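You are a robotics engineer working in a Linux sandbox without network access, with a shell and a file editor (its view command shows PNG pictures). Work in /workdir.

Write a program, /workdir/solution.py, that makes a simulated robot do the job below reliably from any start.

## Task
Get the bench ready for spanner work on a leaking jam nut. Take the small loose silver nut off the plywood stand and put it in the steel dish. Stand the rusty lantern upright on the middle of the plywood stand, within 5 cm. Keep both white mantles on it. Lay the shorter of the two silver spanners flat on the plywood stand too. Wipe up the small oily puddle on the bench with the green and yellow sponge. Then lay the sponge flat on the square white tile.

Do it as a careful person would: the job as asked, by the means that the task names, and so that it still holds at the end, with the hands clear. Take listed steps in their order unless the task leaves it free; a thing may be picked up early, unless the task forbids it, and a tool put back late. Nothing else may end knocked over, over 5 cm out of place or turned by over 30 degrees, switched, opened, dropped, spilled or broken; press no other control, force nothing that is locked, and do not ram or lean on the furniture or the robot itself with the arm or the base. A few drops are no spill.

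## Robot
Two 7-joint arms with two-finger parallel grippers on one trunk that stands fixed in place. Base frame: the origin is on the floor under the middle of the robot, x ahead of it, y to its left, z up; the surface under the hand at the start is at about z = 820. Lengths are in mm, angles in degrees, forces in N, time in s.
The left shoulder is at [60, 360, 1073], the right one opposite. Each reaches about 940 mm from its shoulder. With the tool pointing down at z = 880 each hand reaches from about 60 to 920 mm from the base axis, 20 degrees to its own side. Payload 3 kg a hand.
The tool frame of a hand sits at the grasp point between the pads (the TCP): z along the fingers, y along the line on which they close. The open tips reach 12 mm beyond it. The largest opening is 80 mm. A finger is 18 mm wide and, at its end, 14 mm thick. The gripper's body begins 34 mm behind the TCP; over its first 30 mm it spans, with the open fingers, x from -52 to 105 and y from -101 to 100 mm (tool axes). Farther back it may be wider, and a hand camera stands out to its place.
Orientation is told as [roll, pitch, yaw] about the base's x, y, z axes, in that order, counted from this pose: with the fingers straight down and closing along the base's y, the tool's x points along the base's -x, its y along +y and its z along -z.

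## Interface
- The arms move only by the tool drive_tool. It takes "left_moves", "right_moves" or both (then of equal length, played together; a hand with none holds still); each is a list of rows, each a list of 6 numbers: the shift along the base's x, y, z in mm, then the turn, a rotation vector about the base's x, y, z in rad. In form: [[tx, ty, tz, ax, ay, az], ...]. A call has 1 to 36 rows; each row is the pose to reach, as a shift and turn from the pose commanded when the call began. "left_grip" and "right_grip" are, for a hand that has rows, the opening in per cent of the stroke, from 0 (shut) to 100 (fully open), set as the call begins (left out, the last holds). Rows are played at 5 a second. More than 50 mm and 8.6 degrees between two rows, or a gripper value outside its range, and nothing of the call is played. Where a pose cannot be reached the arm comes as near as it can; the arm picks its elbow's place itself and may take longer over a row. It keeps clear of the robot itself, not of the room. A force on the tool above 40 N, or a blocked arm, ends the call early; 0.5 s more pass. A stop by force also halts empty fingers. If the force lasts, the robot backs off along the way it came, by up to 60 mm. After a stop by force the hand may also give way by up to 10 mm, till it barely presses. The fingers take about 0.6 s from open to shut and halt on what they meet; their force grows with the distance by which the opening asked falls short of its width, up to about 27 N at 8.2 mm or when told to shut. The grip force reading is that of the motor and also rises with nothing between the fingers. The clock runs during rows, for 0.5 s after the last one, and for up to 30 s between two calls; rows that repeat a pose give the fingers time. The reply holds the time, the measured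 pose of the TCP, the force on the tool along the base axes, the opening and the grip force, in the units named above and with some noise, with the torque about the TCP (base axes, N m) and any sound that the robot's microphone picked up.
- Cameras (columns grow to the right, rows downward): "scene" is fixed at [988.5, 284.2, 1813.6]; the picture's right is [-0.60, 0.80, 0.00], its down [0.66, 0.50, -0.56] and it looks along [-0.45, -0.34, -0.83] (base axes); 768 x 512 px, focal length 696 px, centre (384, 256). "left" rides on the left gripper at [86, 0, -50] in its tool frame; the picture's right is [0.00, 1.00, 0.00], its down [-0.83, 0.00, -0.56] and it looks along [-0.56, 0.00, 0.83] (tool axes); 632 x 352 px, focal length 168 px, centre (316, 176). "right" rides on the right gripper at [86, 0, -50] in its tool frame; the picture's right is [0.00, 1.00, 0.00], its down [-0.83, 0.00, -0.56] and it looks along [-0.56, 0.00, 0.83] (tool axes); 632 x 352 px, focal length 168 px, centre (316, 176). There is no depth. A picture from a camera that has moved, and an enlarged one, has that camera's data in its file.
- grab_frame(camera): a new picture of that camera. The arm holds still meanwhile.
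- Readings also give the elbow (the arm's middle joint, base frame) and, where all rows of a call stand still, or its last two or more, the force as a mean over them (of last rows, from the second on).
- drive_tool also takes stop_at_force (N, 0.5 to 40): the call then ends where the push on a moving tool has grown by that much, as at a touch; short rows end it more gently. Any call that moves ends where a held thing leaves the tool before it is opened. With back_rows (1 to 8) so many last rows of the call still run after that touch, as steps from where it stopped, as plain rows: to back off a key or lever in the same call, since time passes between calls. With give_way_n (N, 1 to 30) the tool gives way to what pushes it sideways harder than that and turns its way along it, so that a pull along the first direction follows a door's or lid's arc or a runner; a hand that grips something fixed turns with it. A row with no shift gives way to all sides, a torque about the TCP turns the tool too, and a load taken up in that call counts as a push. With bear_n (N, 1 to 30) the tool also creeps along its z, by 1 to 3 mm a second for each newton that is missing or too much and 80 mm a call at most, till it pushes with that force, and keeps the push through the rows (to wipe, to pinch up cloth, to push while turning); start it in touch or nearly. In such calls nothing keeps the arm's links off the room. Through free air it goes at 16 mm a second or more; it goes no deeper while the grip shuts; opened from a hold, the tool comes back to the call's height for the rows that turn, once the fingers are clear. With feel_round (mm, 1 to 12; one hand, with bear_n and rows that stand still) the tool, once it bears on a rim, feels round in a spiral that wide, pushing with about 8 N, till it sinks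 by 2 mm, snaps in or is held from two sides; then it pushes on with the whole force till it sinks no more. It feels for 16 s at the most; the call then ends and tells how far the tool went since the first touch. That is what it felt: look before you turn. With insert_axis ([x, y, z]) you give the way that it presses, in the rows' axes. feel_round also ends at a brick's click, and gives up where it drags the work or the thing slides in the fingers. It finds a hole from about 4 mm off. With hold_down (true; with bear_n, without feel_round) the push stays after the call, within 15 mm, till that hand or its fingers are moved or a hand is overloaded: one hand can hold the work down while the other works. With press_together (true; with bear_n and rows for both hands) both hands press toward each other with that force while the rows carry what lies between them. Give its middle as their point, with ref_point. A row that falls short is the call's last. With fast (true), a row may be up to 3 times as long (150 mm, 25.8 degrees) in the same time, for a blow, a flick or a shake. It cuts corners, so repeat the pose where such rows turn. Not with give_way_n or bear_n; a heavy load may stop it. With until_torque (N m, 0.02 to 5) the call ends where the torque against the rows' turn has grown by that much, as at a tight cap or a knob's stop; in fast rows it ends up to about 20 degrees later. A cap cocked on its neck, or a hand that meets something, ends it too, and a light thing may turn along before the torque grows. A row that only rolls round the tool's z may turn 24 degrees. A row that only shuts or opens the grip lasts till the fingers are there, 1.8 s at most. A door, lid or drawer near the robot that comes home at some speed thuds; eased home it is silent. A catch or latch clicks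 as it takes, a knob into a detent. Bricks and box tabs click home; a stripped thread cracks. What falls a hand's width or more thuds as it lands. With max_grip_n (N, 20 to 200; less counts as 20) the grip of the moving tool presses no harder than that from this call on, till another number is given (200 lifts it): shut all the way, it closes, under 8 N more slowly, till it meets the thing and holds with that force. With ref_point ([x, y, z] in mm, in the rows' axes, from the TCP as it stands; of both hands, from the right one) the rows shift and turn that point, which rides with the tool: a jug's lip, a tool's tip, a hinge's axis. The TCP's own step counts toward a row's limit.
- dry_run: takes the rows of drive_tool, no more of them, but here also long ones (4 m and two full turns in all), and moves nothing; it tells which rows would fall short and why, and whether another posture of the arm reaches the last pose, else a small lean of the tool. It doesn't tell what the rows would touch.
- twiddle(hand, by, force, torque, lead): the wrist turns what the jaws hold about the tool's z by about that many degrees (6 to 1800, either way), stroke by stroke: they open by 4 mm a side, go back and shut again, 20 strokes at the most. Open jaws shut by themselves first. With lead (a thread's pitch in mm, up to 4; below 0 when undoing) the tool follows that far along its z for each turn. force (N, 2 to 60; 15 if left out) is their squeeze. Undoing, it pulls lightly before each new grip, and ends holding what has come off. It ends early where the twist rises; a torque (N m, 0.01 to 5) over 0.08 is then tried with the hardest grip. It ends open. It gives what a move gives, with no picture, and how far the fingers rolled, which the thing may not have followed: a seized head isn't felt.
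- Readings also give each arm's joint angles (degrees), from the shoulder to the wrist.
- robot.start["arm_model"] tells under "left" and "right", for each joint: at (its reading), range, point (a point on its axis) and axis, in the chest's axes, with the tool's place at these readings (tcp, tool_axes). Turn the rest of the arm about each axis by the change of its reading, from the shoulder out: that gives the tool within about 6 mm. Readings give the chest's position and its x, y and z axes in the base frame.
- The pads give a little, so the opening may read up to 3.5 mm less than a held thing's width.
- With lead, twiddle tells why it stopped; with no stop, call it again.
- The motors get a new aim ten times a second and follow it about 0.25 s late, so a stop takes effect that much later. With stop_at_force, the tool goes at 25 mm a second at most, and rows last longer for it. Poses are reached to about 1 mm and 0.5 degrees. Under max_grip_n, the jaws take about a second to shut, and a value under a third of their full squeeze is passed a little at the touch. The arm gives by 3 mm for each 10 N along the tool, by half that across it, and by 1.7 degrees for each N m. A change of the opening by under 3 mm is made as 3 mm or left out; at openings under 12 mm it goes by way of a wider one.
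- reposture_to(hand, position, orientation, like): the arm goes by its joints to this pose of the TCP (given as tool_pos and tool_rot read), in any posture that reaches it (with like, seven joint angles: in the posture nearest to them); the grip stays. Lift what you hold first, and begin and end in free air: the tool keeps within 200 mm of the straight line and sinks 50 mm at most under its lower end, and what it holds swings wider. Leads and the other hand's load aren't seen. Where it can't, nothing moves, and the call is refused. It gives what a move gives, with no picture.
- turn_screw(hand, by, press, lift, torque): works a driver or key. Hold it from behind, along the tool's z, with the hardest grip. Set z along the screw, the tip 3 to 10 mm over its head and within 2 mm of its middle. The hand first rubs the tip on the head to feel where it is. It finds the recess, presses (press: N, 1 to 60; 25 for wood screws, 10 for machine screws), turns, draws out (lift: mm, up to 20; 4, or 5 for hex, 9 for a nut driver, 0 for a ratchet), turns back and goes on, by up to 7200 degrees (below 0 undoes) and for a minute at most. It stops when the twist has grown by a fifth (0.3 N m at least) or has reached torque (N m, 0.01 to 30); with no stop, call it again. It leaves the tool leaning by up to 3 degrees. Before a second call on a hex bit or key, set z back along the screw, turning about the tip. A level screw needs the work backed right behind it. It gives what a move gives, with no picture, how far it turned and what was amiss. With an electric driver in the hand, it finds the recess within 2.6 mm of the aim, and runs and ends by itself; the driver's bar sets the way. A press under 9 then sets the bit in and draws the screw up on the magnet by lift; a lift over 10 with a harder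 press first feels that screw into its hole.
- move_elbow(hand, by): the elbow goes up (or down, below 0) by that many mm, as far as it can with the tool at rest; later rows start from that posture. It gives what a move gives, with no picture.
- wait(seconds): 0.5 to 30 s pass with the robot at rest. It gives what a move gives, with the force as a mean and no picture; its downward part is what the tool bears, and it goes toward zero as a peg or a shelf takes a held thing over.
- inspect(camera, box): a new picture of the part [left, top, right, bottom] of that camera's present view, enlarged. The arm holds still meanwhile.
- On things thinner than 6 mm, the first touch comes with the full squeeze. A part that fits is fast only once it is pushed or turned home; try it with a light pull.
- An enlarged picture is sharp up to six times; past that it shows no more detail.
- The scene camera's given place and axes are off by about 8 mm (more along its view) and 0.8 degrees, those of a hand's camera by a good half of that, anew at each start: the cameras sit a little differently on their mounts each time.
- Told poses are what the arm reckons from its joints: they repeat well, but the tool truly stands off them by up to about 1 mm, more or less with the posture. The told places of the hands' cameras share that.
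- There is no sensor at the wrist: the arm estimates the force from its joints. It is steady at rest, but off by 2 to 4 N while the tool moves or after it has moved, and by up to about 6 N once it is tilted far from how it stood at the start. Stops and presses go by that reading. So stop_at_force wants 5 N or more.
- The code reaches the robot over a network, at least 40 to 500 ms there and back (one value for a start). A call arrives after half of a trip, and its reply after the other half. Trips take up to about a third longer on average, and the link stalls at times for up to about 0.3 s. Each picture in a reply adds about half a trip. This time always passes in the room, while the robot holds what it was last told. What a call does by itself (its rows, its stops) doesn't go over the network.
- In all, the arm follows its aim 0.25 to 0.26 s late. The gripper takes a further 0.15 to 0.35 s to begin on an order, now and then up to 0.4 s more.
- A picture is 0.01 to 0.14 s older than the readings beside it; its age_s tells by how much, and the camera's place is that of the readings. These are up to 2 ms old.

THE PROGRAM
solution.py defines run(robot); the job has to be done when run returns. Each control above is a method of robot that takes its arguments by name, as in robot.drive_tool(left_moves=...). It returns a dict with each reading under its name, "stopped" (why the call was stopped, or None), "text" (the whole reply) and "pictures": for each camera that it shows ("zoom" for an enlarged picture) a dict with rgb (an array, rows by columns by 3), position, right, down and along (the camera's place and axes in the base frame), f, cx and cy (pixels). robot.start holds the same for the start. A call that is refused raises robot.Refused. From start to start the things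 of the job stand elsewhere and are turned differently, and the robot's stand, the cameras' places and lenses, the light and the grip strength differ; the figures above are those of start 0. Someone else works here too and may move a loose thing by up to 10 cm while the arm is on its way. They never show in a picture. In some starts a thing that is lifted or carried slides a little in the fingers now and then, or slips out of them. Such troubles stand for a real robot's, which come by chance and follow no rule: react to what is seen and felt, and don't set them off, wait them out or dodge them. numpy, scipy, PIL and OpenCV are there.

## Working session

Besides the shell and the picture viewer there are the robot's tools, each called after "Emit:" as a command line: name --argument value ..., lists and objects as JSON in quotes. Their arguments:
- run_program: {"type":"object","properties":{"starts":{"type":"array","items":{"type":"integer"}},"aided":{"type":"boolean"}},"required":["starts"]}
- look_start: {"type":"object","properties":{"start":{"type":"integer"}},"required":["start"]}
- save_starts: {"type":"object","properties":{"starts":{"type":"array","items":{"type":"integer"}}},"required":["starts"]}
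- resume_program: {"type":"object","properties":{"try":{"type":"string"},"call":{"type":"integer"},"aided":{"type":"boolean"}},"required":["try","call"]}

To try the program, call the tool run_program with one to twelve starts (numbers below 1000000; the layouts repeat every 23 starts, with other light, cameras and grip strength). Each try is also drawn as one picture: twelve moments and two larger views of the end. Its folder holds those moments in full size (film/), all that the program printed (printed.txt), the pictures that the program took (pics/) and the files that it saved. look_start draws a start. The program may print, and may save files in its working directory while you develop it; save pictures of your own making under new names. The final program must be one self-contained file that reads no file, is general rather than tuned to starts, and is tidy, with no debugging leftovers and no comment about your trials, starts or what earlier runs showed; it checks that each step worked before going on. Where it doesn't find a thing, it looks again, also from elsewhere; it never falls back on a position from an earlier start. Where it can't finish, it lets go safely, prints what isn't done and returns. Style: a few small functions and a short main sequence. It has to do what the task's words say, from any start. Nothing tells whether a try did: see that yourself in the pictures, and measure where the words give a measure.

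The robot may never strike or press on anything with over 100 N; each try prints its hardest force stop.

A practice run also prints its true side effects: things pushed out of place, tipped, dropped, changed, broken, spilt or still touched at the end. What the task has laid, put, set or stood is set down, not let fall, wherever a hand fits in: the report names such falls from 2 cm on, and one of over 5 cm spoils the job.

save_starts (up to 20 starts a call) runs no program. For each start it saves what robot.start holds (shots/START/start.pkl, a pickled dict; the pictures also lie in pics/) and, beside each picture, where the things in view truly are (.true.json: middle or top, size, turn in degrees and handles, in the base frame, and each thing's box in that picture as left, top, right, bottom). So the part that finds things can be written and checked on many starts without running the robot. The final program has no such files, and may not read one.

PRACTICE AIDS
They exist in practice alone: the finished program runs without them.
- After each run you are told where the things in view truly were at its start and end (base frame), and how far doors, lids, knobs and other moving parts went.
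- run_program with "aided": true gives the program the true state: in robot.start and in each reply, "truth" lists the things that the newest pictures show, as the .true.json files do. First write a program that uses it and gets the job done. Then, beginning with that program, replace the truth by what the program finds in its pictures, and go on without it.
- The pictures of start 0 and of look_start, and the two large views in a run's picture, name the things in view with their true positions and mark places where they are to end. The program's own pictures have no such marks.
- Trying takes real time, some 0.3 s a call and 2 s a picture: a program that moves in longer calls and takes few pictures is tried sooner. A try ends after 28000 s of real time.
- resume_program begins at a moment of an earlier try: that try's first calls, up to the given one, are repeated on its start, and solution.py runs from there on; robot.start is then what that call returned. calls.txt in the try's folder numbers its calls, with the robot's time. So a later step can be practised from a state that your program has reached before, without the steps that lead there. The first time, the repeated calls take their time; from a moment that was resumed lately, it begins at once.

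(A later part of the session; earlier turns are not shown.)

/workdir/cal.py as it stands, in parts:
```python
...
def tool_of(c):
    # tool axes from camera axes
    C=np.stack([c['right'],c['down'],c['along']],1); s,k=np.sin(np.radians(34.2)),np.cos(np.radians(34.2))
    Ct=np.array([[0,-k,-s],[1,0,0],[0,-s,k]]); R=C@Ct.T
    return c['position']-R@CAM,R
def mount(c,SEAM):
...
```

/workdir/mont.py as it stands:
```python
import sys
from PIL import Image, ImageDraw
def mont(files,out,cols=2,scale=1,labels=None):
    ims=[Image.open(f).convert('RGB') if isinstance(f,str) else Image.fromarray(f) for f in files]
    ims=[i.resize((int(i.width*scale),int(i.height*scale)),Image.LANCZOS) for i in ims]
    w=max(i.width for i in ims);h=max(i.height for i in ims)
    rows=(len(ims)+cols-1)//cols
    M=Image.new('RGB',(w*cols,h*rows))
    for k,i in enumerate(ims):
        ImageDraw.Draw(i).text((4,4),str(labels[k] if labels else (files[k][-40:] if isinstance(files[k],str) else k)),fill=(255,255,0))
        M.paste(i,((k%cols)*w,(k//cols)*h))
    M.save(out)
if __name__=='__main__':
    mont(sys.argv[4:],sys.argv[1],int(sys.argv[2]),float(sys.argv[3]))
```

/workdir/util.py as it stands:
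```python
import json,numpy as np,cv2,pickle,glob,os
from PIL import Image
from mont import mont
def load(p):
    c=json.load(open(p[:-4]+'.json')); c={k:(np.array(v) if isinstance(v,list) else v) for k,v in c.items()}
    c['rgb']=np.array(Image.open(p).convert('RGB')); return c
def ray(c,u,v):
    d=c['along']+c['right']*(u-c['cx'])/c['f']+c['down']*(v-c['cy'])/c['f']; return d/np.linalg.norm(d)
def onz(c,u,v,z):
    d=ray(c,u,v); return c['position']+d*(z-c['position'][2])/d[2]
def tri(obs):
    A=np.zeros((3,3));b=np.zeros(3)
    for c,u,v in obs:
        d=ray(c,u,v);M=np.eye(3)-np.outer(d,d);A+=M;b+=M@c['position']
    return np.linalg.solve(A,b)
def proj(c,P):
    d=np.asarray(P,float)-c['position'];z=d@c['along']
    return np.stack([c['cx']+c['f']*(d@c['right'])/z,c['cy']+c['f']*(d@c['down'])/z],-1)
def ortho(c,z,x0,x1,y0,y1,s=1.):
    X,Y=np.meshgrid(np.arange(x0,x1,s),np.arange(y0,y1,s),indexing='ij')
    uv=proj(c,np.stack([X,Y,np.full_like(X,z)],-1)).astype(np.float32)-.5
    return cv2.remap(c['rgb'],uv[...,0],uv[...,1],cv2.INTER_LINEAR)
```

```bash
mkdir -p /workdir/src; cd /workdir; cat > src/a_head.py <<'E'
"""Get the bench ready for spanner work.

The nut goes into the dish, the lantern and the short spanner onto the plywood stand; the puddle
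is wiped up and the sponge laid on the tile. Things are found by size and colour in top views
made from the hand cameras' pictures. Lengths are in mm, angles in degrees, in the base frame.
"""
from collections import namedtuple
from itertools import product

import cv2
import numpy as np
from scipy.ndimage import map_coordinates
from scipy.optimize import least_squares
from scipy.spatial.transform import Rotation

BENCH = 820.0
STAND = BENCH + 65.0
STAND_SIZE = (310.0, 230.0)
ROD_TOP = 334.0                   # the lantern's centre rod, above its foot
RING_TOP = 243.0                  # the flat ring of its cage, above its foot
UP = np.array([0.0, 0.0, 1.0])

# pos: the middle of a thing's foot; yaw: the way of its long side; size: length and width.
Thing = namedtuple("Thing", "pos yaw size", defaults=(0.0, None))


class Setback(Exception):
    """A step went wrong in a way that another attempt may mend."""


def heading(yaw):
    return np.array([np.cos(np.radians(yaw)), np.sin(np.radians(yaw)), 0.0])


def bearing(vector):
    return np.degrees(np.arctan2(vector[1], vector[0]))


def nearest_turn(yaw, wish, period=180.0):
    """Of the angles yaw + k * period, the one nearest to wish."""
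    return wish + (yaw - wish + period / 2) % period - period / 2


def apart(a, b):
    return float(np.hypot(*(a[:2] - b[:2])))


def outside(box, points):
    """How far points lie outside a thing's rectangle in plan (below 0: inside)."""
    axes = np.array([heading(box.yaw), heading(box.yaw + 90)])
    return (np.abs((points - box.pos) @ axes.T) - np.array(box.size) / 2).max(-1)


E
cat > src/b_vision.py <<'E'
# ---------------------------------------------------------------- seeing

def project(pic, points):
    """Picture columns and rows of points; far outside the picture for points behind the lens."""
    ray = points - pic["position"]
    scale = pic["f"] / np.maximum(ray @ pic["along"], 1e-3)
    return pic["cx"] + scale * (ray @ pic["right"]), pic["cy"] + scale * (ray @ pic["down"])


def calibrate(pic, tcp, axes):
    """A hand camera's offset from its told place (tool axes) and its colour for neutral grey.

    Both come from the open fingers, where the black pads meet the grey metal.
    """
    colours = np.log(cv2.GaussianBlur(pic["rgb"].astype(np.float32), (0, 0), 0.8) + 4)
    run = np.linspace(0.08, 0.92, 10)
    seam = np.array([[9, 48.7, 10 - 15 * t] for t in run] + [[9 - 18 * t, 48.7, -5] for t in run])

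    def sample(channel, outward, offsets):
        points = np.array([(seam + [0, outward, 0]) * [1, side, 1] for side in (-1, 1)])
        u, v = project(pic, tcp + (points - offsets[:, None, None]) @ axes.T)
        return map_coordinates(colours[..., channel], [v - 0.5, u - 0.5], order=1)

    offset = np.zeros(3)
    for span, step in ((19.5, 1.5), (1.5, 0.25)):
        trials = offset + np.array(list(product(np.arange(-span, span + 0.01, step), repeat=3)))
        contrast = (sample(1, 1, trials) - sample(1, -1, trials)).sum(1)
        offset = trials[np.sqrt(contrast.clip(0)).mean(1).argmax()]
    grey = np.array([np.median(sample(channel, 2.8, offset[None])) for channel in range(3)])
    return offset, grey - grey[1]


class TopView:
    """A picture redrawn as the level plane at height z would look from straight above."""

    def __init__(self, pic, centre, half, z):
        self.mm = float(np.clip(half / 220, 0.4, 2.0))
        steps = np.arange(-half, half, self.mm)
        self.points = np.stack(
            np.meshgrid(centre[0] + steps, centre[1] + steps, [z], indexing="ij"), -1)[:, :, 0]
        u, v = project(pic, self.points)
        rows, columns = pic["rgb"].shape[:2]
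        self.seen = (u > 1) & (u < columns - 1) & (v > 1) & (v < rows - 1)
        self.seen &= ~self.behind_hand(pic)
        rgb = cv2.remap(cv2.GaussianBlur(pic["rgb"].astype(np.float32), (0, 0), 0.6),
                        np.float32(u.clip(0, columns) - 0.5), np.float32(v.clip(0, rows) - 0.5),
                        cv2.INTER_LINEAR, borderMode=cv2.BORDER_REPLICATE)
        colour = np.float32(np.log(rgb + 4) - pic["grey"])
        self.light = colour[..., 1].copy()
        self.red, self.blue = colour[..., 0] - self.light, colour[..., 2] - self.light

    def behind_hand(self, pic):
        x, y, z = np.moveaxis((self.points - pic["position"]) @ pic["axes"], -1, 0)
        between_fingers = (-x * (pic["opening"] / 2 - 3) > 100 * np.abs(y)) & (z > -0.45 * x)
        return (z < -0.95 * x) & ~between_fingers

    def morph(self, mask, operation, size):
        width = 2 * int(size / self.mm / 2) + 1
        disc = cv2.getStructuringElement(cv2.MORPH_ELLIPSE, (width, width))
        return cv2.morphologyEx(np.uint8(mask & self.seen), operation, disc) > 0

    def lighter(self, size):
        """By how much each point is lighter than the ground within about size of it."""
        shrink = max(1, int(size / self.mm / 15))
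        coarse = np.uint8(self.light[::shrink, ::shrink].clip(0, 6) * 42)
        ground = cv2.medianBlur(coarse, 2 * int(size / self.mm / shrink) + 1) / np.float32(42)
        return self.light - cv2.resize(ground, self.light.shape[::-1])

    def patches(self, mask):
        """The connected patches of a mask as rectangles, the largest first."""
        count, labels, stats, _ = cv2.connectedComponentsWithStats(np.uint8(mask & self.seen))
        for label in 1 + np.argsort(-stats[1:count, cv2.CC_STAT_AREA]):
            yield enclose(self.points[labels == label])


def enclose(points):
    centre, size, yaw = cv2.minAreaRect(np.float32(points[:, :2]))
    return Thing(np.array([*centre, points[0, 2]]), yaw if size[0] >= size[1] else yaw + 90,
                 (max(size), min(size)))


def correlate(image, kernel):
    return cv2.filter2D(np.float32(image), -1, np.float32(kernel), borderType=cv2.BORDER_CONSTANT)


def best_place(view, score):
    """The top of a score map and the middle of the points that come near it."""
    peak = view.points[np.unravel_index(score.argmax(), score.shape)]
    near = (score >= score.max() - 0.01) & (np.linalg.norm(view.points - peak, axis=-1) < 12)
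    return float(score.max()), view.points[near].mean(0)


def fit_box(view, mask, size, foot, least):
    """The rectangle of that size which the mask fills and stops around, if it scores enough."""
    reach = int((np.hypot(*size) / 2 + 20) / view.mm)
    steps = np.arange(-reach, reach + 1) * view.mm
    grid = np.stack(np.meshgrid(steps, steps, [0], indexing="ij"), -1)[:, :, 0]

    def trial(yaw):
        gap = outside(Thing(np.zeros(3), yaw, size), grid)
        body, rim = (0.5 - gap / view.mm).clip(0, 1), (gap > 2) & (gap < 12)
        ends = rim & (np.abs(grid @ heading(yaw + 90)) < size[1] / 2)
        score = (correlate(mask & view.seen, body / body.sum())
                 - correlate(mask | ~view.seen, 0.8 * rim / rim.sum() + 0.5 * ends / ends.sum()))
        return (*best_place(view, score), yaw)

    yaw = 0.0
    for turns in (np.arange(0, 180, 6.0), np.arange(-4, 4.5, 1.0)):
        score, place, yaw = max((trial(yaw + turn) for turn in turns), key=lambda t: t[0])
    SCORES.append(score)
    return Thing(np.array([*place[:2], foot]), yaw, size) if score > least else None


def fit_circles(pic, centre, half, foot, circles, least):
    """The upright round thing whose edges follow these (radius, height) circles, if any does."""
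    score = 0
    for radius, height in circles:
        view = TopView(pic, centre, half, foot + height)
        blur = max(view.mm, 0.5) / view.mm
        down, across = np.gradient(cv2.GaussianBlur(view.light, (0, 0), 0.7 * blur))
        slope = (down + 1j * across) * view.seen
        edge = slope ** 2 / (np.abs(slope) ** 2 + 0.03 ** 2)
        steps = np.arange(-int(radius / view.mm) - 5, int(radius / view.mm) + 6)
        spoke = steps[:, None] + 1j * steps
        ring = np.exp(-0.5 * ((np.abs(spoke) - radius / view.mm) / blur) ** 2)
        ring = ring / ring.sum() * np.exp(2j * np.angle(spoke)) / len(circles)
        score = score + correlate(edge.real, ring.real) + correlate(edge.imag, ring.imag)
    score, place = best_place(view, score)
    SCORES.append(score)
    return Thing(np.array([*place[:2], foot])) if score > least else None


def wood(view):
    return (view.red > 0.15) & (view.blue < -0.14) & (view.blue > -0.42) & view.seen


def silver(view, foot):
    """Bare metal: grey within the plywood's outline, or light and grey on the dark bench."""
    grey = view.red - view.blue < 0.28
    if foot == BENCH:
        return grey & (view.lighter(30) > 0.3)
    outlines, _ = cv2.findContours(np.uint8(view.morph(wood(view), cv2.MORPH_OPEN, 8)),
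                                   cv2.RETR_EXTERNAL, cv2.CHAIN_APPROX_SIMPLE)
    board = np.zeros(grey.shape, np.uint8)
    if outlines:
        cv2.fillConvexPoly(board, cv2.convexHull(max(outlines, key=cv2.contourArea)), 1)
    return grey & view.morph(board > 0, cv2.MORPH_ERODE, 5)


def white(view):
    return (np.abs(view.red) < 0.1) & (view.blue > -0.13) & (view.lighter(150) > 0.6)


def see_stand(pic, centre, half):
    view = TopView(pic, centre, half, STAND)
    mask = wood(view)
    if mask.any():
        mask &= view.light > np.median(view.light[mask]) - 0.3
    return fit_box(view, view.morph(mask, cv2.MORPH_CLOSE, 20), STAND_SIZE, STAND, 0.85)


def see_nut(pic, centre, half):
    for foot in (STAND, BENCH):
        view = TopView(pic, centre, half, foot + 5)
        for patch in view.patches(view.morph(silver(view, foot), cv2.MORPH_CLOSE, 8)):
            if patch.size[0] < 40 and patch.size[1] > 9:
                nut = fit_circles(pic, patch.pos, 25, foot, [(9.2, 1), (7.9, 10)], 0.3)
                if nut:
                    return nut
    return None


def see_dish(pic, centre, half):
    return fit_circles(pic, centre, half, BENCH, [(73.5, 42), (55, 14)], 0.4)


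def see_lantern(pic, centre, half):
    for foot in (BENCH, STAND):
        lantern = fit_circles(pic, centre, half, foot, [(57, RING_TOP), (71.2, RING_TOP)], 0.5)
        if lantern:
            return lantern
    return None


def see_spanner(pic, centre, half):
    for foot in (BENCH, STAND):
        view = TopView(pic, centre, half, foot + 3)
        spanner = fit_box(view, view.morph(silver(view, foot), cv2.MORPH_CLOSE, 6),
                          (130, 8), foot, 0.68)
        if spanner:
            return spanner
    return None


def see_sponge(pic, centre, half):
    view = TopView(pic, centre, half, BENCH + 32)
    green = (view.red < -0.25) & (view.blue < -0.24)
    yellow = (view.red > 0) & (view.blue < -0.6)
    return (fit_box(view, green, (90, 60), BENCH, 0.7)
            or fit_box(view, yellow, (90, 60), BENCH, 0.7))


def see_tile(pic, centre, half):
    view = TopView(pic, centre, half, BENCH + 5)
    return fit_box(view, white(view), (90, 90), BENCH, 0.85)


def see_puddle(pic, centre, half):
    view = TopView(pic, centre, half, BENCH)
    red, blue = (cv2.GaussianBlur(c, (0, 0), 1.5 / view.mm) for c in (view.red, view.blue))
    oil = (blue < -0.17) & (blue > -0.5) & (red > -0.04) & (red < 0.11)
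    oil &= np.abs(view.lighter(80) + 0.15) < 0.3
    return next(view.patches(view.morph(oil, cv2.MORPH_OPEN, 14)), None)


E
cat > vt.py <<'E'
import sys,time,pickle,numpy as np
SCORES=[]
exec(open('src/a_head.py').read()+open('src/b_vision.py').read())
from util import load,mont
from cal import tool_of
NAMES={'stand':'plywood work stand','nut':'hood nut','dish':'steel parts dish','lantern':'pressure lantern','spanner':'five-sixteenths spanner','sponge':'sponge','tile':'glue drip tile'}
def prep(c,cal,opening=80):
    c=dict(c); pos,R=tool_of(c); c.update(position=c['position']+R@cal[0],grey=cal[1],axes=R,opening=opening); return c
def calib(c): return calibrate(c,*tool_of(c))
def tpos(T,k):
    if k=='puddle': return np.array(T['plywood work stand']['top'])+[-230,44,-65]
    t=T[NAMES[k]]; return np.array(t.get('centre',t.get('top')),float)+([10,0,0] if k=='lantern' else 0)
def test(k,c,centre,half,T):
    SCORES.clear(); t=time.time(); r=globals()['see_'+k](c,np.array(centre,float),half); t=time.time()-t
    s=' '.join('%.2f'%x for x in SCORES[:4])
    if r is None: return f'{k} NONE [{s}]'
    e=(r.pos-tpos(T,k))[:2]; ty=T.get(NAMES.get(k),{}).get('yaw')
    y=' y%+.0f'%(nearest_turn(r.yaw,ty,90)-ty) if k in('stand','spanner','tile') else (' %dx%d'%r.size if k=='puddle' else '')
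    return f'{k} {e[0]:+.1f},{e[1]:+.1f}{y} [{s}]'+(' t%.1f'%t if t>1.5 else '')
if __name__=='__main__':
  for s in (46,47,48,49):
    D=pickle.load(open(f'runs/006_start{s}/data.pkl','rb')); T=D['puddle'][1]
    cl,cr=calib(D['L'][0]),calib(D['R'][0]); print(s,cl[0],cr[0])
    print('  far  ',' | '.join([test(k,prep(D['R'][0],cr),[620,-100],600,T) for k in ('stand','dish','spanner','sponge','tile','puddle')]+[test('nut',prep(D['Rstand'][0],cr),tpos(T,'stand'),200,T),test('lantern',prep(D['L'][0],cl),[620,-100],600,T)]))
    print('  close',' | '.join([test(k,prep(D[NAMES.get(k,k)][0],cr,48),tpos(T,k),h,T) for k,h in (('nut',70),('dish',130),('spanner',110),('sponge',100),('tile',110),('puddle',110))]+[test('lantern',prep(D['lan'][0],cl,56),tpos(T,'lantern'),110,T)]))
E
python3 vt.py
```

```text
46 [ 1.5   1.25 -3.25] [ 2.5  0.5 -6. ]
  far   stand NONE [0.67] | dish +2.3,-5.3 [0.49] | spanner +1.0,+3.0 y+1 [0.89] t4.2 | sponge NONE [0.56 0.51] | tile +2.0,+2.0 y+0 [0.90] t3.8 | puddle +7.4,+4.4 71x39 [] | nut +2.4,+2.7 [0.43] | lantern NONE [0.40 0.27]
  close nut +0.7,+0.3 [0.43] | dish NONE [0.34] | spanner +0.4,+1.4 y-1 [0.88] t4.1 | sponge -0.0,+0.2 [0.99] t4.3 | tile +1.8,+0.6 y+0 [1.00] t3.8 | puddle +5.2,-0.2 78x45 [] | lantern +0.2,+0.0 [0.52]
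47 [ 0.25 -4.25  2.  ] [-0.5   2.    0.25]
  far   stand NONE [0.65] | dish -5.0,-4.0 [0.47] | spanner -3.0,+2.0 y+0 [0.91] t4.3 | sponge NONE [0.65 0.54] | tile -9.0,+1.0 y-1 [0.97] t4.4 | puddle +5.0,-2.0 86x46 [] | nut -4.8,-2.3 [0.39] | lantern NONE [0.38 0.26]
  close nut -1.3,-1.8 [0.36] | dish NONE [0.31] | spanner +0.8,-0.4 y-1 [0.91] t4.3 | sponge -0.5,-2.3 [1.00] t4.0 | tile -1.2,+0.4 y+0 [1.00] t4.2 | puddle +2.9,-6.9 91x57 [] | lantern NONE [0.49 0.17]
48 [-5.25  0.5  11.  ] [-0.75 -0.5   1.  ]
  far   stand NONE [0.66] | dish +3.7,-7.7 [0.45] | spanner -1.0,-1.0 y+2 [0.90] t4.6 | sponge +1.0,+0.0 [0.79] t4.2 | tile +1.0,+0.0 y+0 [0.93] t4.3 | puddle +5.3,+1.0 74x46 [] | nut -2.0,+0.1 [0.36] | lantern NONE [0.39 0.25]
  close nut -0.2,+0.0 [0.39] | dish NONE [0.32] | spanner +0.5,+1.2 y+0 [0.88] t4.4 | sponge -0.9,-0.5 [1.00] t4.3 | tile +0.0,+0.6 y+0 [1.00] t4.1 | puddle +4.3,-1.8 80x46 [] | lantern -0.8,+0.0 [0.53]
49 [ 5.   -1.75 -5.  ] [ 3.75 -5.75  2.25]
  far   stand NONE [0.67] | dish +16.0,+540.0 [0.44] | spanner +226.0,-285.0 y-36 [0.89] t4.3 | sponge -5.0,+2.0 [0.99] t4.3 | tile -7.0,+2.0 y+1 [0.95] t4.9 | puddle +2.2,+1.6 77x42 [] | nut -4.9,+0.9 [0.44] | lantern NONE [0.32 0.27]
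  close nut -1.1,-1.3 [0.35] | dish NONE [0.35] | spanner -1.6,+0.1 y-1 [0.89] t4.0 | sponge -1.8,-1.7 [1.00] t3.9 | tile -1.7,+0.4 y+0 [1.00] t4.1 | puddle +1.9,-1.8 81x47 [] | lantern -0.2,+0.0 [0.55]
```

```bash
cd /workdir && ls && cat src/a_head.py && cat src/b_vision.py
```

```text
base.py
cal.py
kin.py
mont.py
pics
runs
shots
solution.py
src
start0
t1.py
t2.py
t3.py
tab.py
util.py
view
vt.py
"""Get the bench ready for spanner work.

The nut goes into the dish, the lantern and the short spanner onto the plywood stand; the puddle
is wiped up and the sponge laid on the tile. Things are found by size and colour in top views
made from the hand cameras' pictures. Lengths are in mm, angles in degrees, in the base frame.
"""
from collections import namedtuple
from itertools import product

import cv2
import numpy as np
from scipy.ndimage import map_coordinates
from scipy.optimize import least_squares
from scipy.spatial.transform import Rotation

BENCH = 820.0
STAND = BENCH + 65.0
STAND_SIZE = (310.0, 230.0)
ROD_TOP = 334.0                   # the lantern's centre rod, above its foot
RING_TOP = 243.0                  # the flat ring of its cage, above its foot
UP = np.array([0.0, 0.0, 1.0])

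# pos: the middle of a thing's foot; yaw: the way of its long side; size: length and width.
Thing = namedtuple("Thing", "pos yaw size", defaults=(0.0, None))


class Setback(Exception):
    """A step went wrong in a way that another attempt may mend."""


def heading(yaw):
    return np.array([np.cos(np.radians(yaw)), np.sin(np.radians(yaw)), 0.0])


def bearing(vector):
    return np.degrees(np.arctan2(vector[1], vector[0]))


def nearest_turn(yaw, wish, period=180.0):
    """Of the angles yaw + k * period, the one nearest to wish."""
    return wish + (yaw - wish + period / 2) % period - period / 2


def apart(a, b):
    return float(np.hypot(*(a[:2] - b[:2])))


def outside(box, points):
    """How far points lie outside a thing's rectangle in plan (below 0: inside)."""
    axes = np.array([heading(box.yaw), heading(box.yaw + 90)])
    return (np.abs((points - box.pos) @ axes.T) - np.array(box.size) / 2).max(-1)


# ---------------------------------------------------------------- seeing

def project(pic, points):
    """Picture columns and rows of points; far outside the picture for points behind the lens."""
    ray = points - pic["position"]
    scale = pic["f"] / np.maximum(ray @ pic["along"], 1e-3)
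    return pic["cx"] + scale * (ray @ pic["right"]), pic["cy"] + scale * (ray @ pic["down"])


def calibrate(pic, tcp, axes):
    """A hand camera's offset from its told place (tool axes) and its colour for neutral grey.

    Both come from the open fingers, where the black pads meet the grey metal.
    """
    colours = np.log(cv2.GaussianBlur(pic["rgb"].astype(np.float32), (0, 0), 0.8) + 4)
    run = np.linspace(0.08, 0.92, 10)
    seam = np.array([[9, 48.7, 10 - 15 * t] for t in run] + [[9 - 18 * t, 48.7, -5] for t in run])

    def sample(channel, outward, offsets):
        points = np.array([(seam + [0, outward, 0]) * [1, side, 1] for side in (-1, 1)])
        u, v = project(pic, tcp + (points - offsets[:, None, None]) @ axes.T)
        return map_coordinates(colours[..., channel], [v - 0.5, u - 0.5], order=1)

    offset = np.zeros(3)
    for span, step in ((19.5, 1.5), (1.5, 0.25)):
        trials = offset + np.array(list(product(np.arange(-span, span + 0.01, step), repeat=3)))
        contrast = (sample(1, 1, trials) - sample(1, -1, trials)).sum(1)
        offset = trials[np.sqrt(contrast.clip(0)).mean(1).argmax()]
    grey = np.array([np.median(sample(channel, 2.8, offset[None])) for channel in range(3)])
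    return offset, grey - grey[1]


class TopView:
    """A picture redrawn as the level plane at height z would look from straight above."""

    def __init__(self, pic, centre, half, z):
        self.mm = float(np.clip(half / 220, 0.4, 2.0))
        steps = np.arange(-half, half, self.mm)
        self.points = np.stack(
            np.meshgrid(centre[0] + steps, centre[1] + steps, [z], indexing="ij"), -1)[:, :, 0]
        u, v = project(pic, self.points)
        rows, columns = pic["rgb"].shape[:2]
        self.seen = (u > 1) & (u < columns - 1) & (v > 1) & (v < rows - 1)
        self.seen &= ~self.behind_hand(pic)
        rgb = cv2.remap(cv2.GaussianBlur(pic["rgb"].astype(np.float32), (0, 0), 0.6),
                        np.float32(u.clip(0, columns) - 0.5), np.float32(v.clip(0, rows) - 0.5),
                        cv2.INTER_LINEAR, borderMode=cv2.BORDER_REPLICATE)
        colour = np.float32(np.log(rgb + 4) - pic["grey"])
        self.light = colour[..., 1].copy()
        self.red, self.blue = colour[..., 0] - self.light, colour[..., 2] - self.light

    def behind_hand(self, pic):
        x, y, z = np.moveaxis((self.points - pic["position"]) @ pic["axes"], -1, 0)
        between_fingers = (-x * (pic["opening"] / 2 - 3) > 100 * np.abs(y)) & (z > -0.45 * x)
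        return (z < -0.95 * x) & ~between_fingers

    def morph(self, mask, operation, size):
        width = 2 * int(size / self.mm / 2) + 1
        disc = cv2.getStructuringElement(cv2.MORPH_ELLIPSE, (width, width))
        return cv2.morphologyEx(np.uint8(mask & self.seen), operation, disc) > 0

    def lighter(self, size):
        """By how much each point is lighter than the ground within about size of it."""
        shrink = max(1, int(size / self.mm / 15))
        coarse = np.uint8(self.light[::shrink, ::shrink].clip(0, 6) * 42)
        ground = cv2.medianBlur(coarse, 2 * int(size / self.mm / shrink) + 1) / np.float32(42)
        return self.light - cv2.resize(ground, self.light.shape[::-1])

    def patches(self, mask):
        """The connected patches of a mask as rectangles, the largest first."""
        count, labels, stats, _ = cv2.connectedComponentsWithStats(np.uint8(mask & self.seen))
        for label in 1 + np.argsort(-stats[1:count, cv2.CC_STAT_AREA]):
            yield enclose(self.points[labels == label])


def enclose(points):
    centre, size, yaw = cv2.minAreaRect(np.float32(points[:, :2]))
    return Thing(np.array([*centre, points[0, 2]]), yaw if size[0] >= size[1] else yaw + 90,
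                 (max(size), min(size)))


def correlate(image, kernel):
    return cv2.filter2D(np.float32(image), -1, np.float32(kernel), borderType=cv2.BORDER_CONSTANT)


def best_place(view, score):
    """The top of a score map and the middle of the points that come near it."""
    peak = view.points[np.unravel_index(score.argmax(), score.shape)]
    near = (score >= score.max() - 0.01) & (np.linalg.norm(view.points - peak, axis=-1) < 12)
    return float(score.max()), view.points[near].mean(0)


def fit_box(view, mask, size, foot, least):
    """The rectangle of that size which the mask fills and stops around, if it scores enough."""
    reach = int((np.hypot(*size) / 2 + 20) / view.mm)
    steps = np.arange(-reach, reach + 1) * view.mm
    grid = np.stack(np.meshgrid(steps, steps, [0], indexing="ij"), -1)[:, :, 0]

    def trial(yaw):
        gap = outside(Thing(np.zeros(3), yaw, size), grid)
        body, rim = (0.5 - gap / view.mm).clip(0, 1), (gap > 2) & (gap < 12)
        ends = rim & (np.abs(grid @ heading(yaw + 90)) < size[1] / 2)
        score = (correlate(mask & view.seen, body / body.sum())
                 - correlate(mask | ~view.seen, 0.8 * rim / rim.sum() + 0.5 * ends / ends.sum()))
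        return (*best_place(view, score), yaw)

    yaw = 0.0
    for turns in (np.arange(0, 180, 6.0), np.arange(-4, 4.5, 1.0)):
        score, place, yaw = max((trial(yaw + turn) for turn in turns), key=lambda t: t[0])
    SCORES.append(score)
    return Thing(np.array([*place[:2], foot]), yaw, size) if score > least else None


def fit_circles(pic, centre, half, foot, circles, least):
    """The upright round thing whose edges follow these (radius, height) circles, if any does."""
    score = 0
    for radius, height in circles:
        view = TopView(pic, centre, half, foot + height)
        blur = max(view.mm, 0.5) / view.mm
        down, across = np.gradient(cv2.GaussianBlur(view.light, (0, 0), 0.7 * blur))
        slope = (down + 1j * across) * view.seen
        edge = slope ** 2 / (np.abs(slope) ** 2 + 0.03 ** 2)
        steps = np.arange(-int(radius / view.mm) - 5, int(radius / view.mm) + 6)
        spoke = steps[:, None] + 1j * steps
        ring = np.exp(-0.5 * ((np.abs(spoke) - radius / view.mm) / blur) ** 2)
        ring = ring / ring.sum() * np.exp(2j * np.angle(spoke)) / len(circles)
        score = score + correlate(edge.real, ring.real) + correlate(edge.imag, ring.imag)
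    score, place = best_place(view, score)
    SCORES.append(score)
    return Thing(np.array([*place[:2], foot])) if score > least else None


def wood(view):
    return (view.red > 0.15) & (view.blue < -0.14) & (view.blue > -0.42) & view.seen


def silver(view, foot):
    """Bare metal: grey within the plywood's outline, or light and grey on the dark bench."""
    grey = view.red - view.blue < 0.28
    if foot == BENCH:
        return grey & (view.lighter(30) > 0.3)
    outlines, _ = cv2.findContours(np.uint8(view.morph(wood(view), cv2.MORPH_OPEN, 8)),
                                   cv2.RETR_EXTERNAL, cv2.CHAIN_APPROX_SIMPLE)
    board = np.zeros(grey.shape, np.uint8)
    if outlines:
        cv2.fillConvexPoly(board, cv2.convexHull(max(outlines, key=cv2.contourArea)), 1)
    return grey & view.morph(board > 0, cv2.MORPH_ERODE, 5)


def white(view):
    return (np.abs(view.red) < 0.1) & (view.blue > -0.13) & (view.lighter(150) > 0.6)


def see_stand(pic, centre, half):
    view = TopView(pic, centre, half, STAND)
    mask = wood(view)
    if mask.any():
        mask &= view.light > np.median(view.light[mask]) - 0.3
    return fit_box(view, view.morph(mask, cv2.MORPH_CLOSE, 20), STAND_SIZE, STAND, 0.85)


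def see_nut(pic, centre, half):
    for foot in (STAND, BENCH):
        view = TopView(pic, centre, half, foot + 5)
        for patch in view.patches(view.morph(silver(view, foot), cv2.MORPH_CLOSE, 8)):
            if patch.size[0] < 40 and patch.size[1] > 9:
                nut = fit_circles(pic, patch.pos, 25, foot, [(9.2, 1), (7.9, 10)], 0.3)
                if nut:
                    return nut
    return None


def see_dish(pic, centre, half):
    return fit_circles(pic, centre, half, BENCH, [(73.5, 42), (55, 14)], 0.4)


def see_lantern(pic, centre, half):
    for foot in (BENCH, STAND):
        lantern = fit_circles(pic, centre, half, foot, [(57, RING_TOP), (71.2, RING_TOP)], 0.5)
        if lantern:
            return lantern
    return None


def see_spanner(pic, centre, half):
    for foot in (BENCH, STAND):
        view = TopView(pic, centre, half, foot + 3)
        spanner = fit_box(view, view.morph(silver(view, foot), cv2.MORPH_CLOSE, 6),
                          (130, 8), foot, 0.68)
        if spanner:
            return spanner
    return None


def see_sponge(pic, centre, half):
    view = TopView(pic, centre, half, BENCH + 32)
    green = (view.red < -0.25) & (view.blue < -0.24)
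    yellow = (view.red > 0) & (view.blue < -0.6)
    return (fit_box(view, green, (90, 60), BENCH, 0.7)
            or fit_box(view, yellow, (90, 60), BENCH, 0.7))


def see_tile(pic, centre, half):
    view = TopView(pic, centre, half, BENCH + 5)
    return fit_box(view, white(view), (90, 90), BENCH, 0.85)


def see_puddle(pic, centre, half):
    view = TopView(pic, centre, half, BENCH)
    red, blue = (cv2.GaussianBlur(c, (0, 0), 1.5 / view.mm) for c in (view.red, view.blue))
    oil = (blue < -0.17) & (blue > -0.5) & (red > -0.04) & (red < 0.11)
    oil &= np.abs(view.lighter(80) + 0.15) < 0.3
    return next(view.patches(view.morph(oil, cv2.MORPH_OPEN, 14)), None)
```

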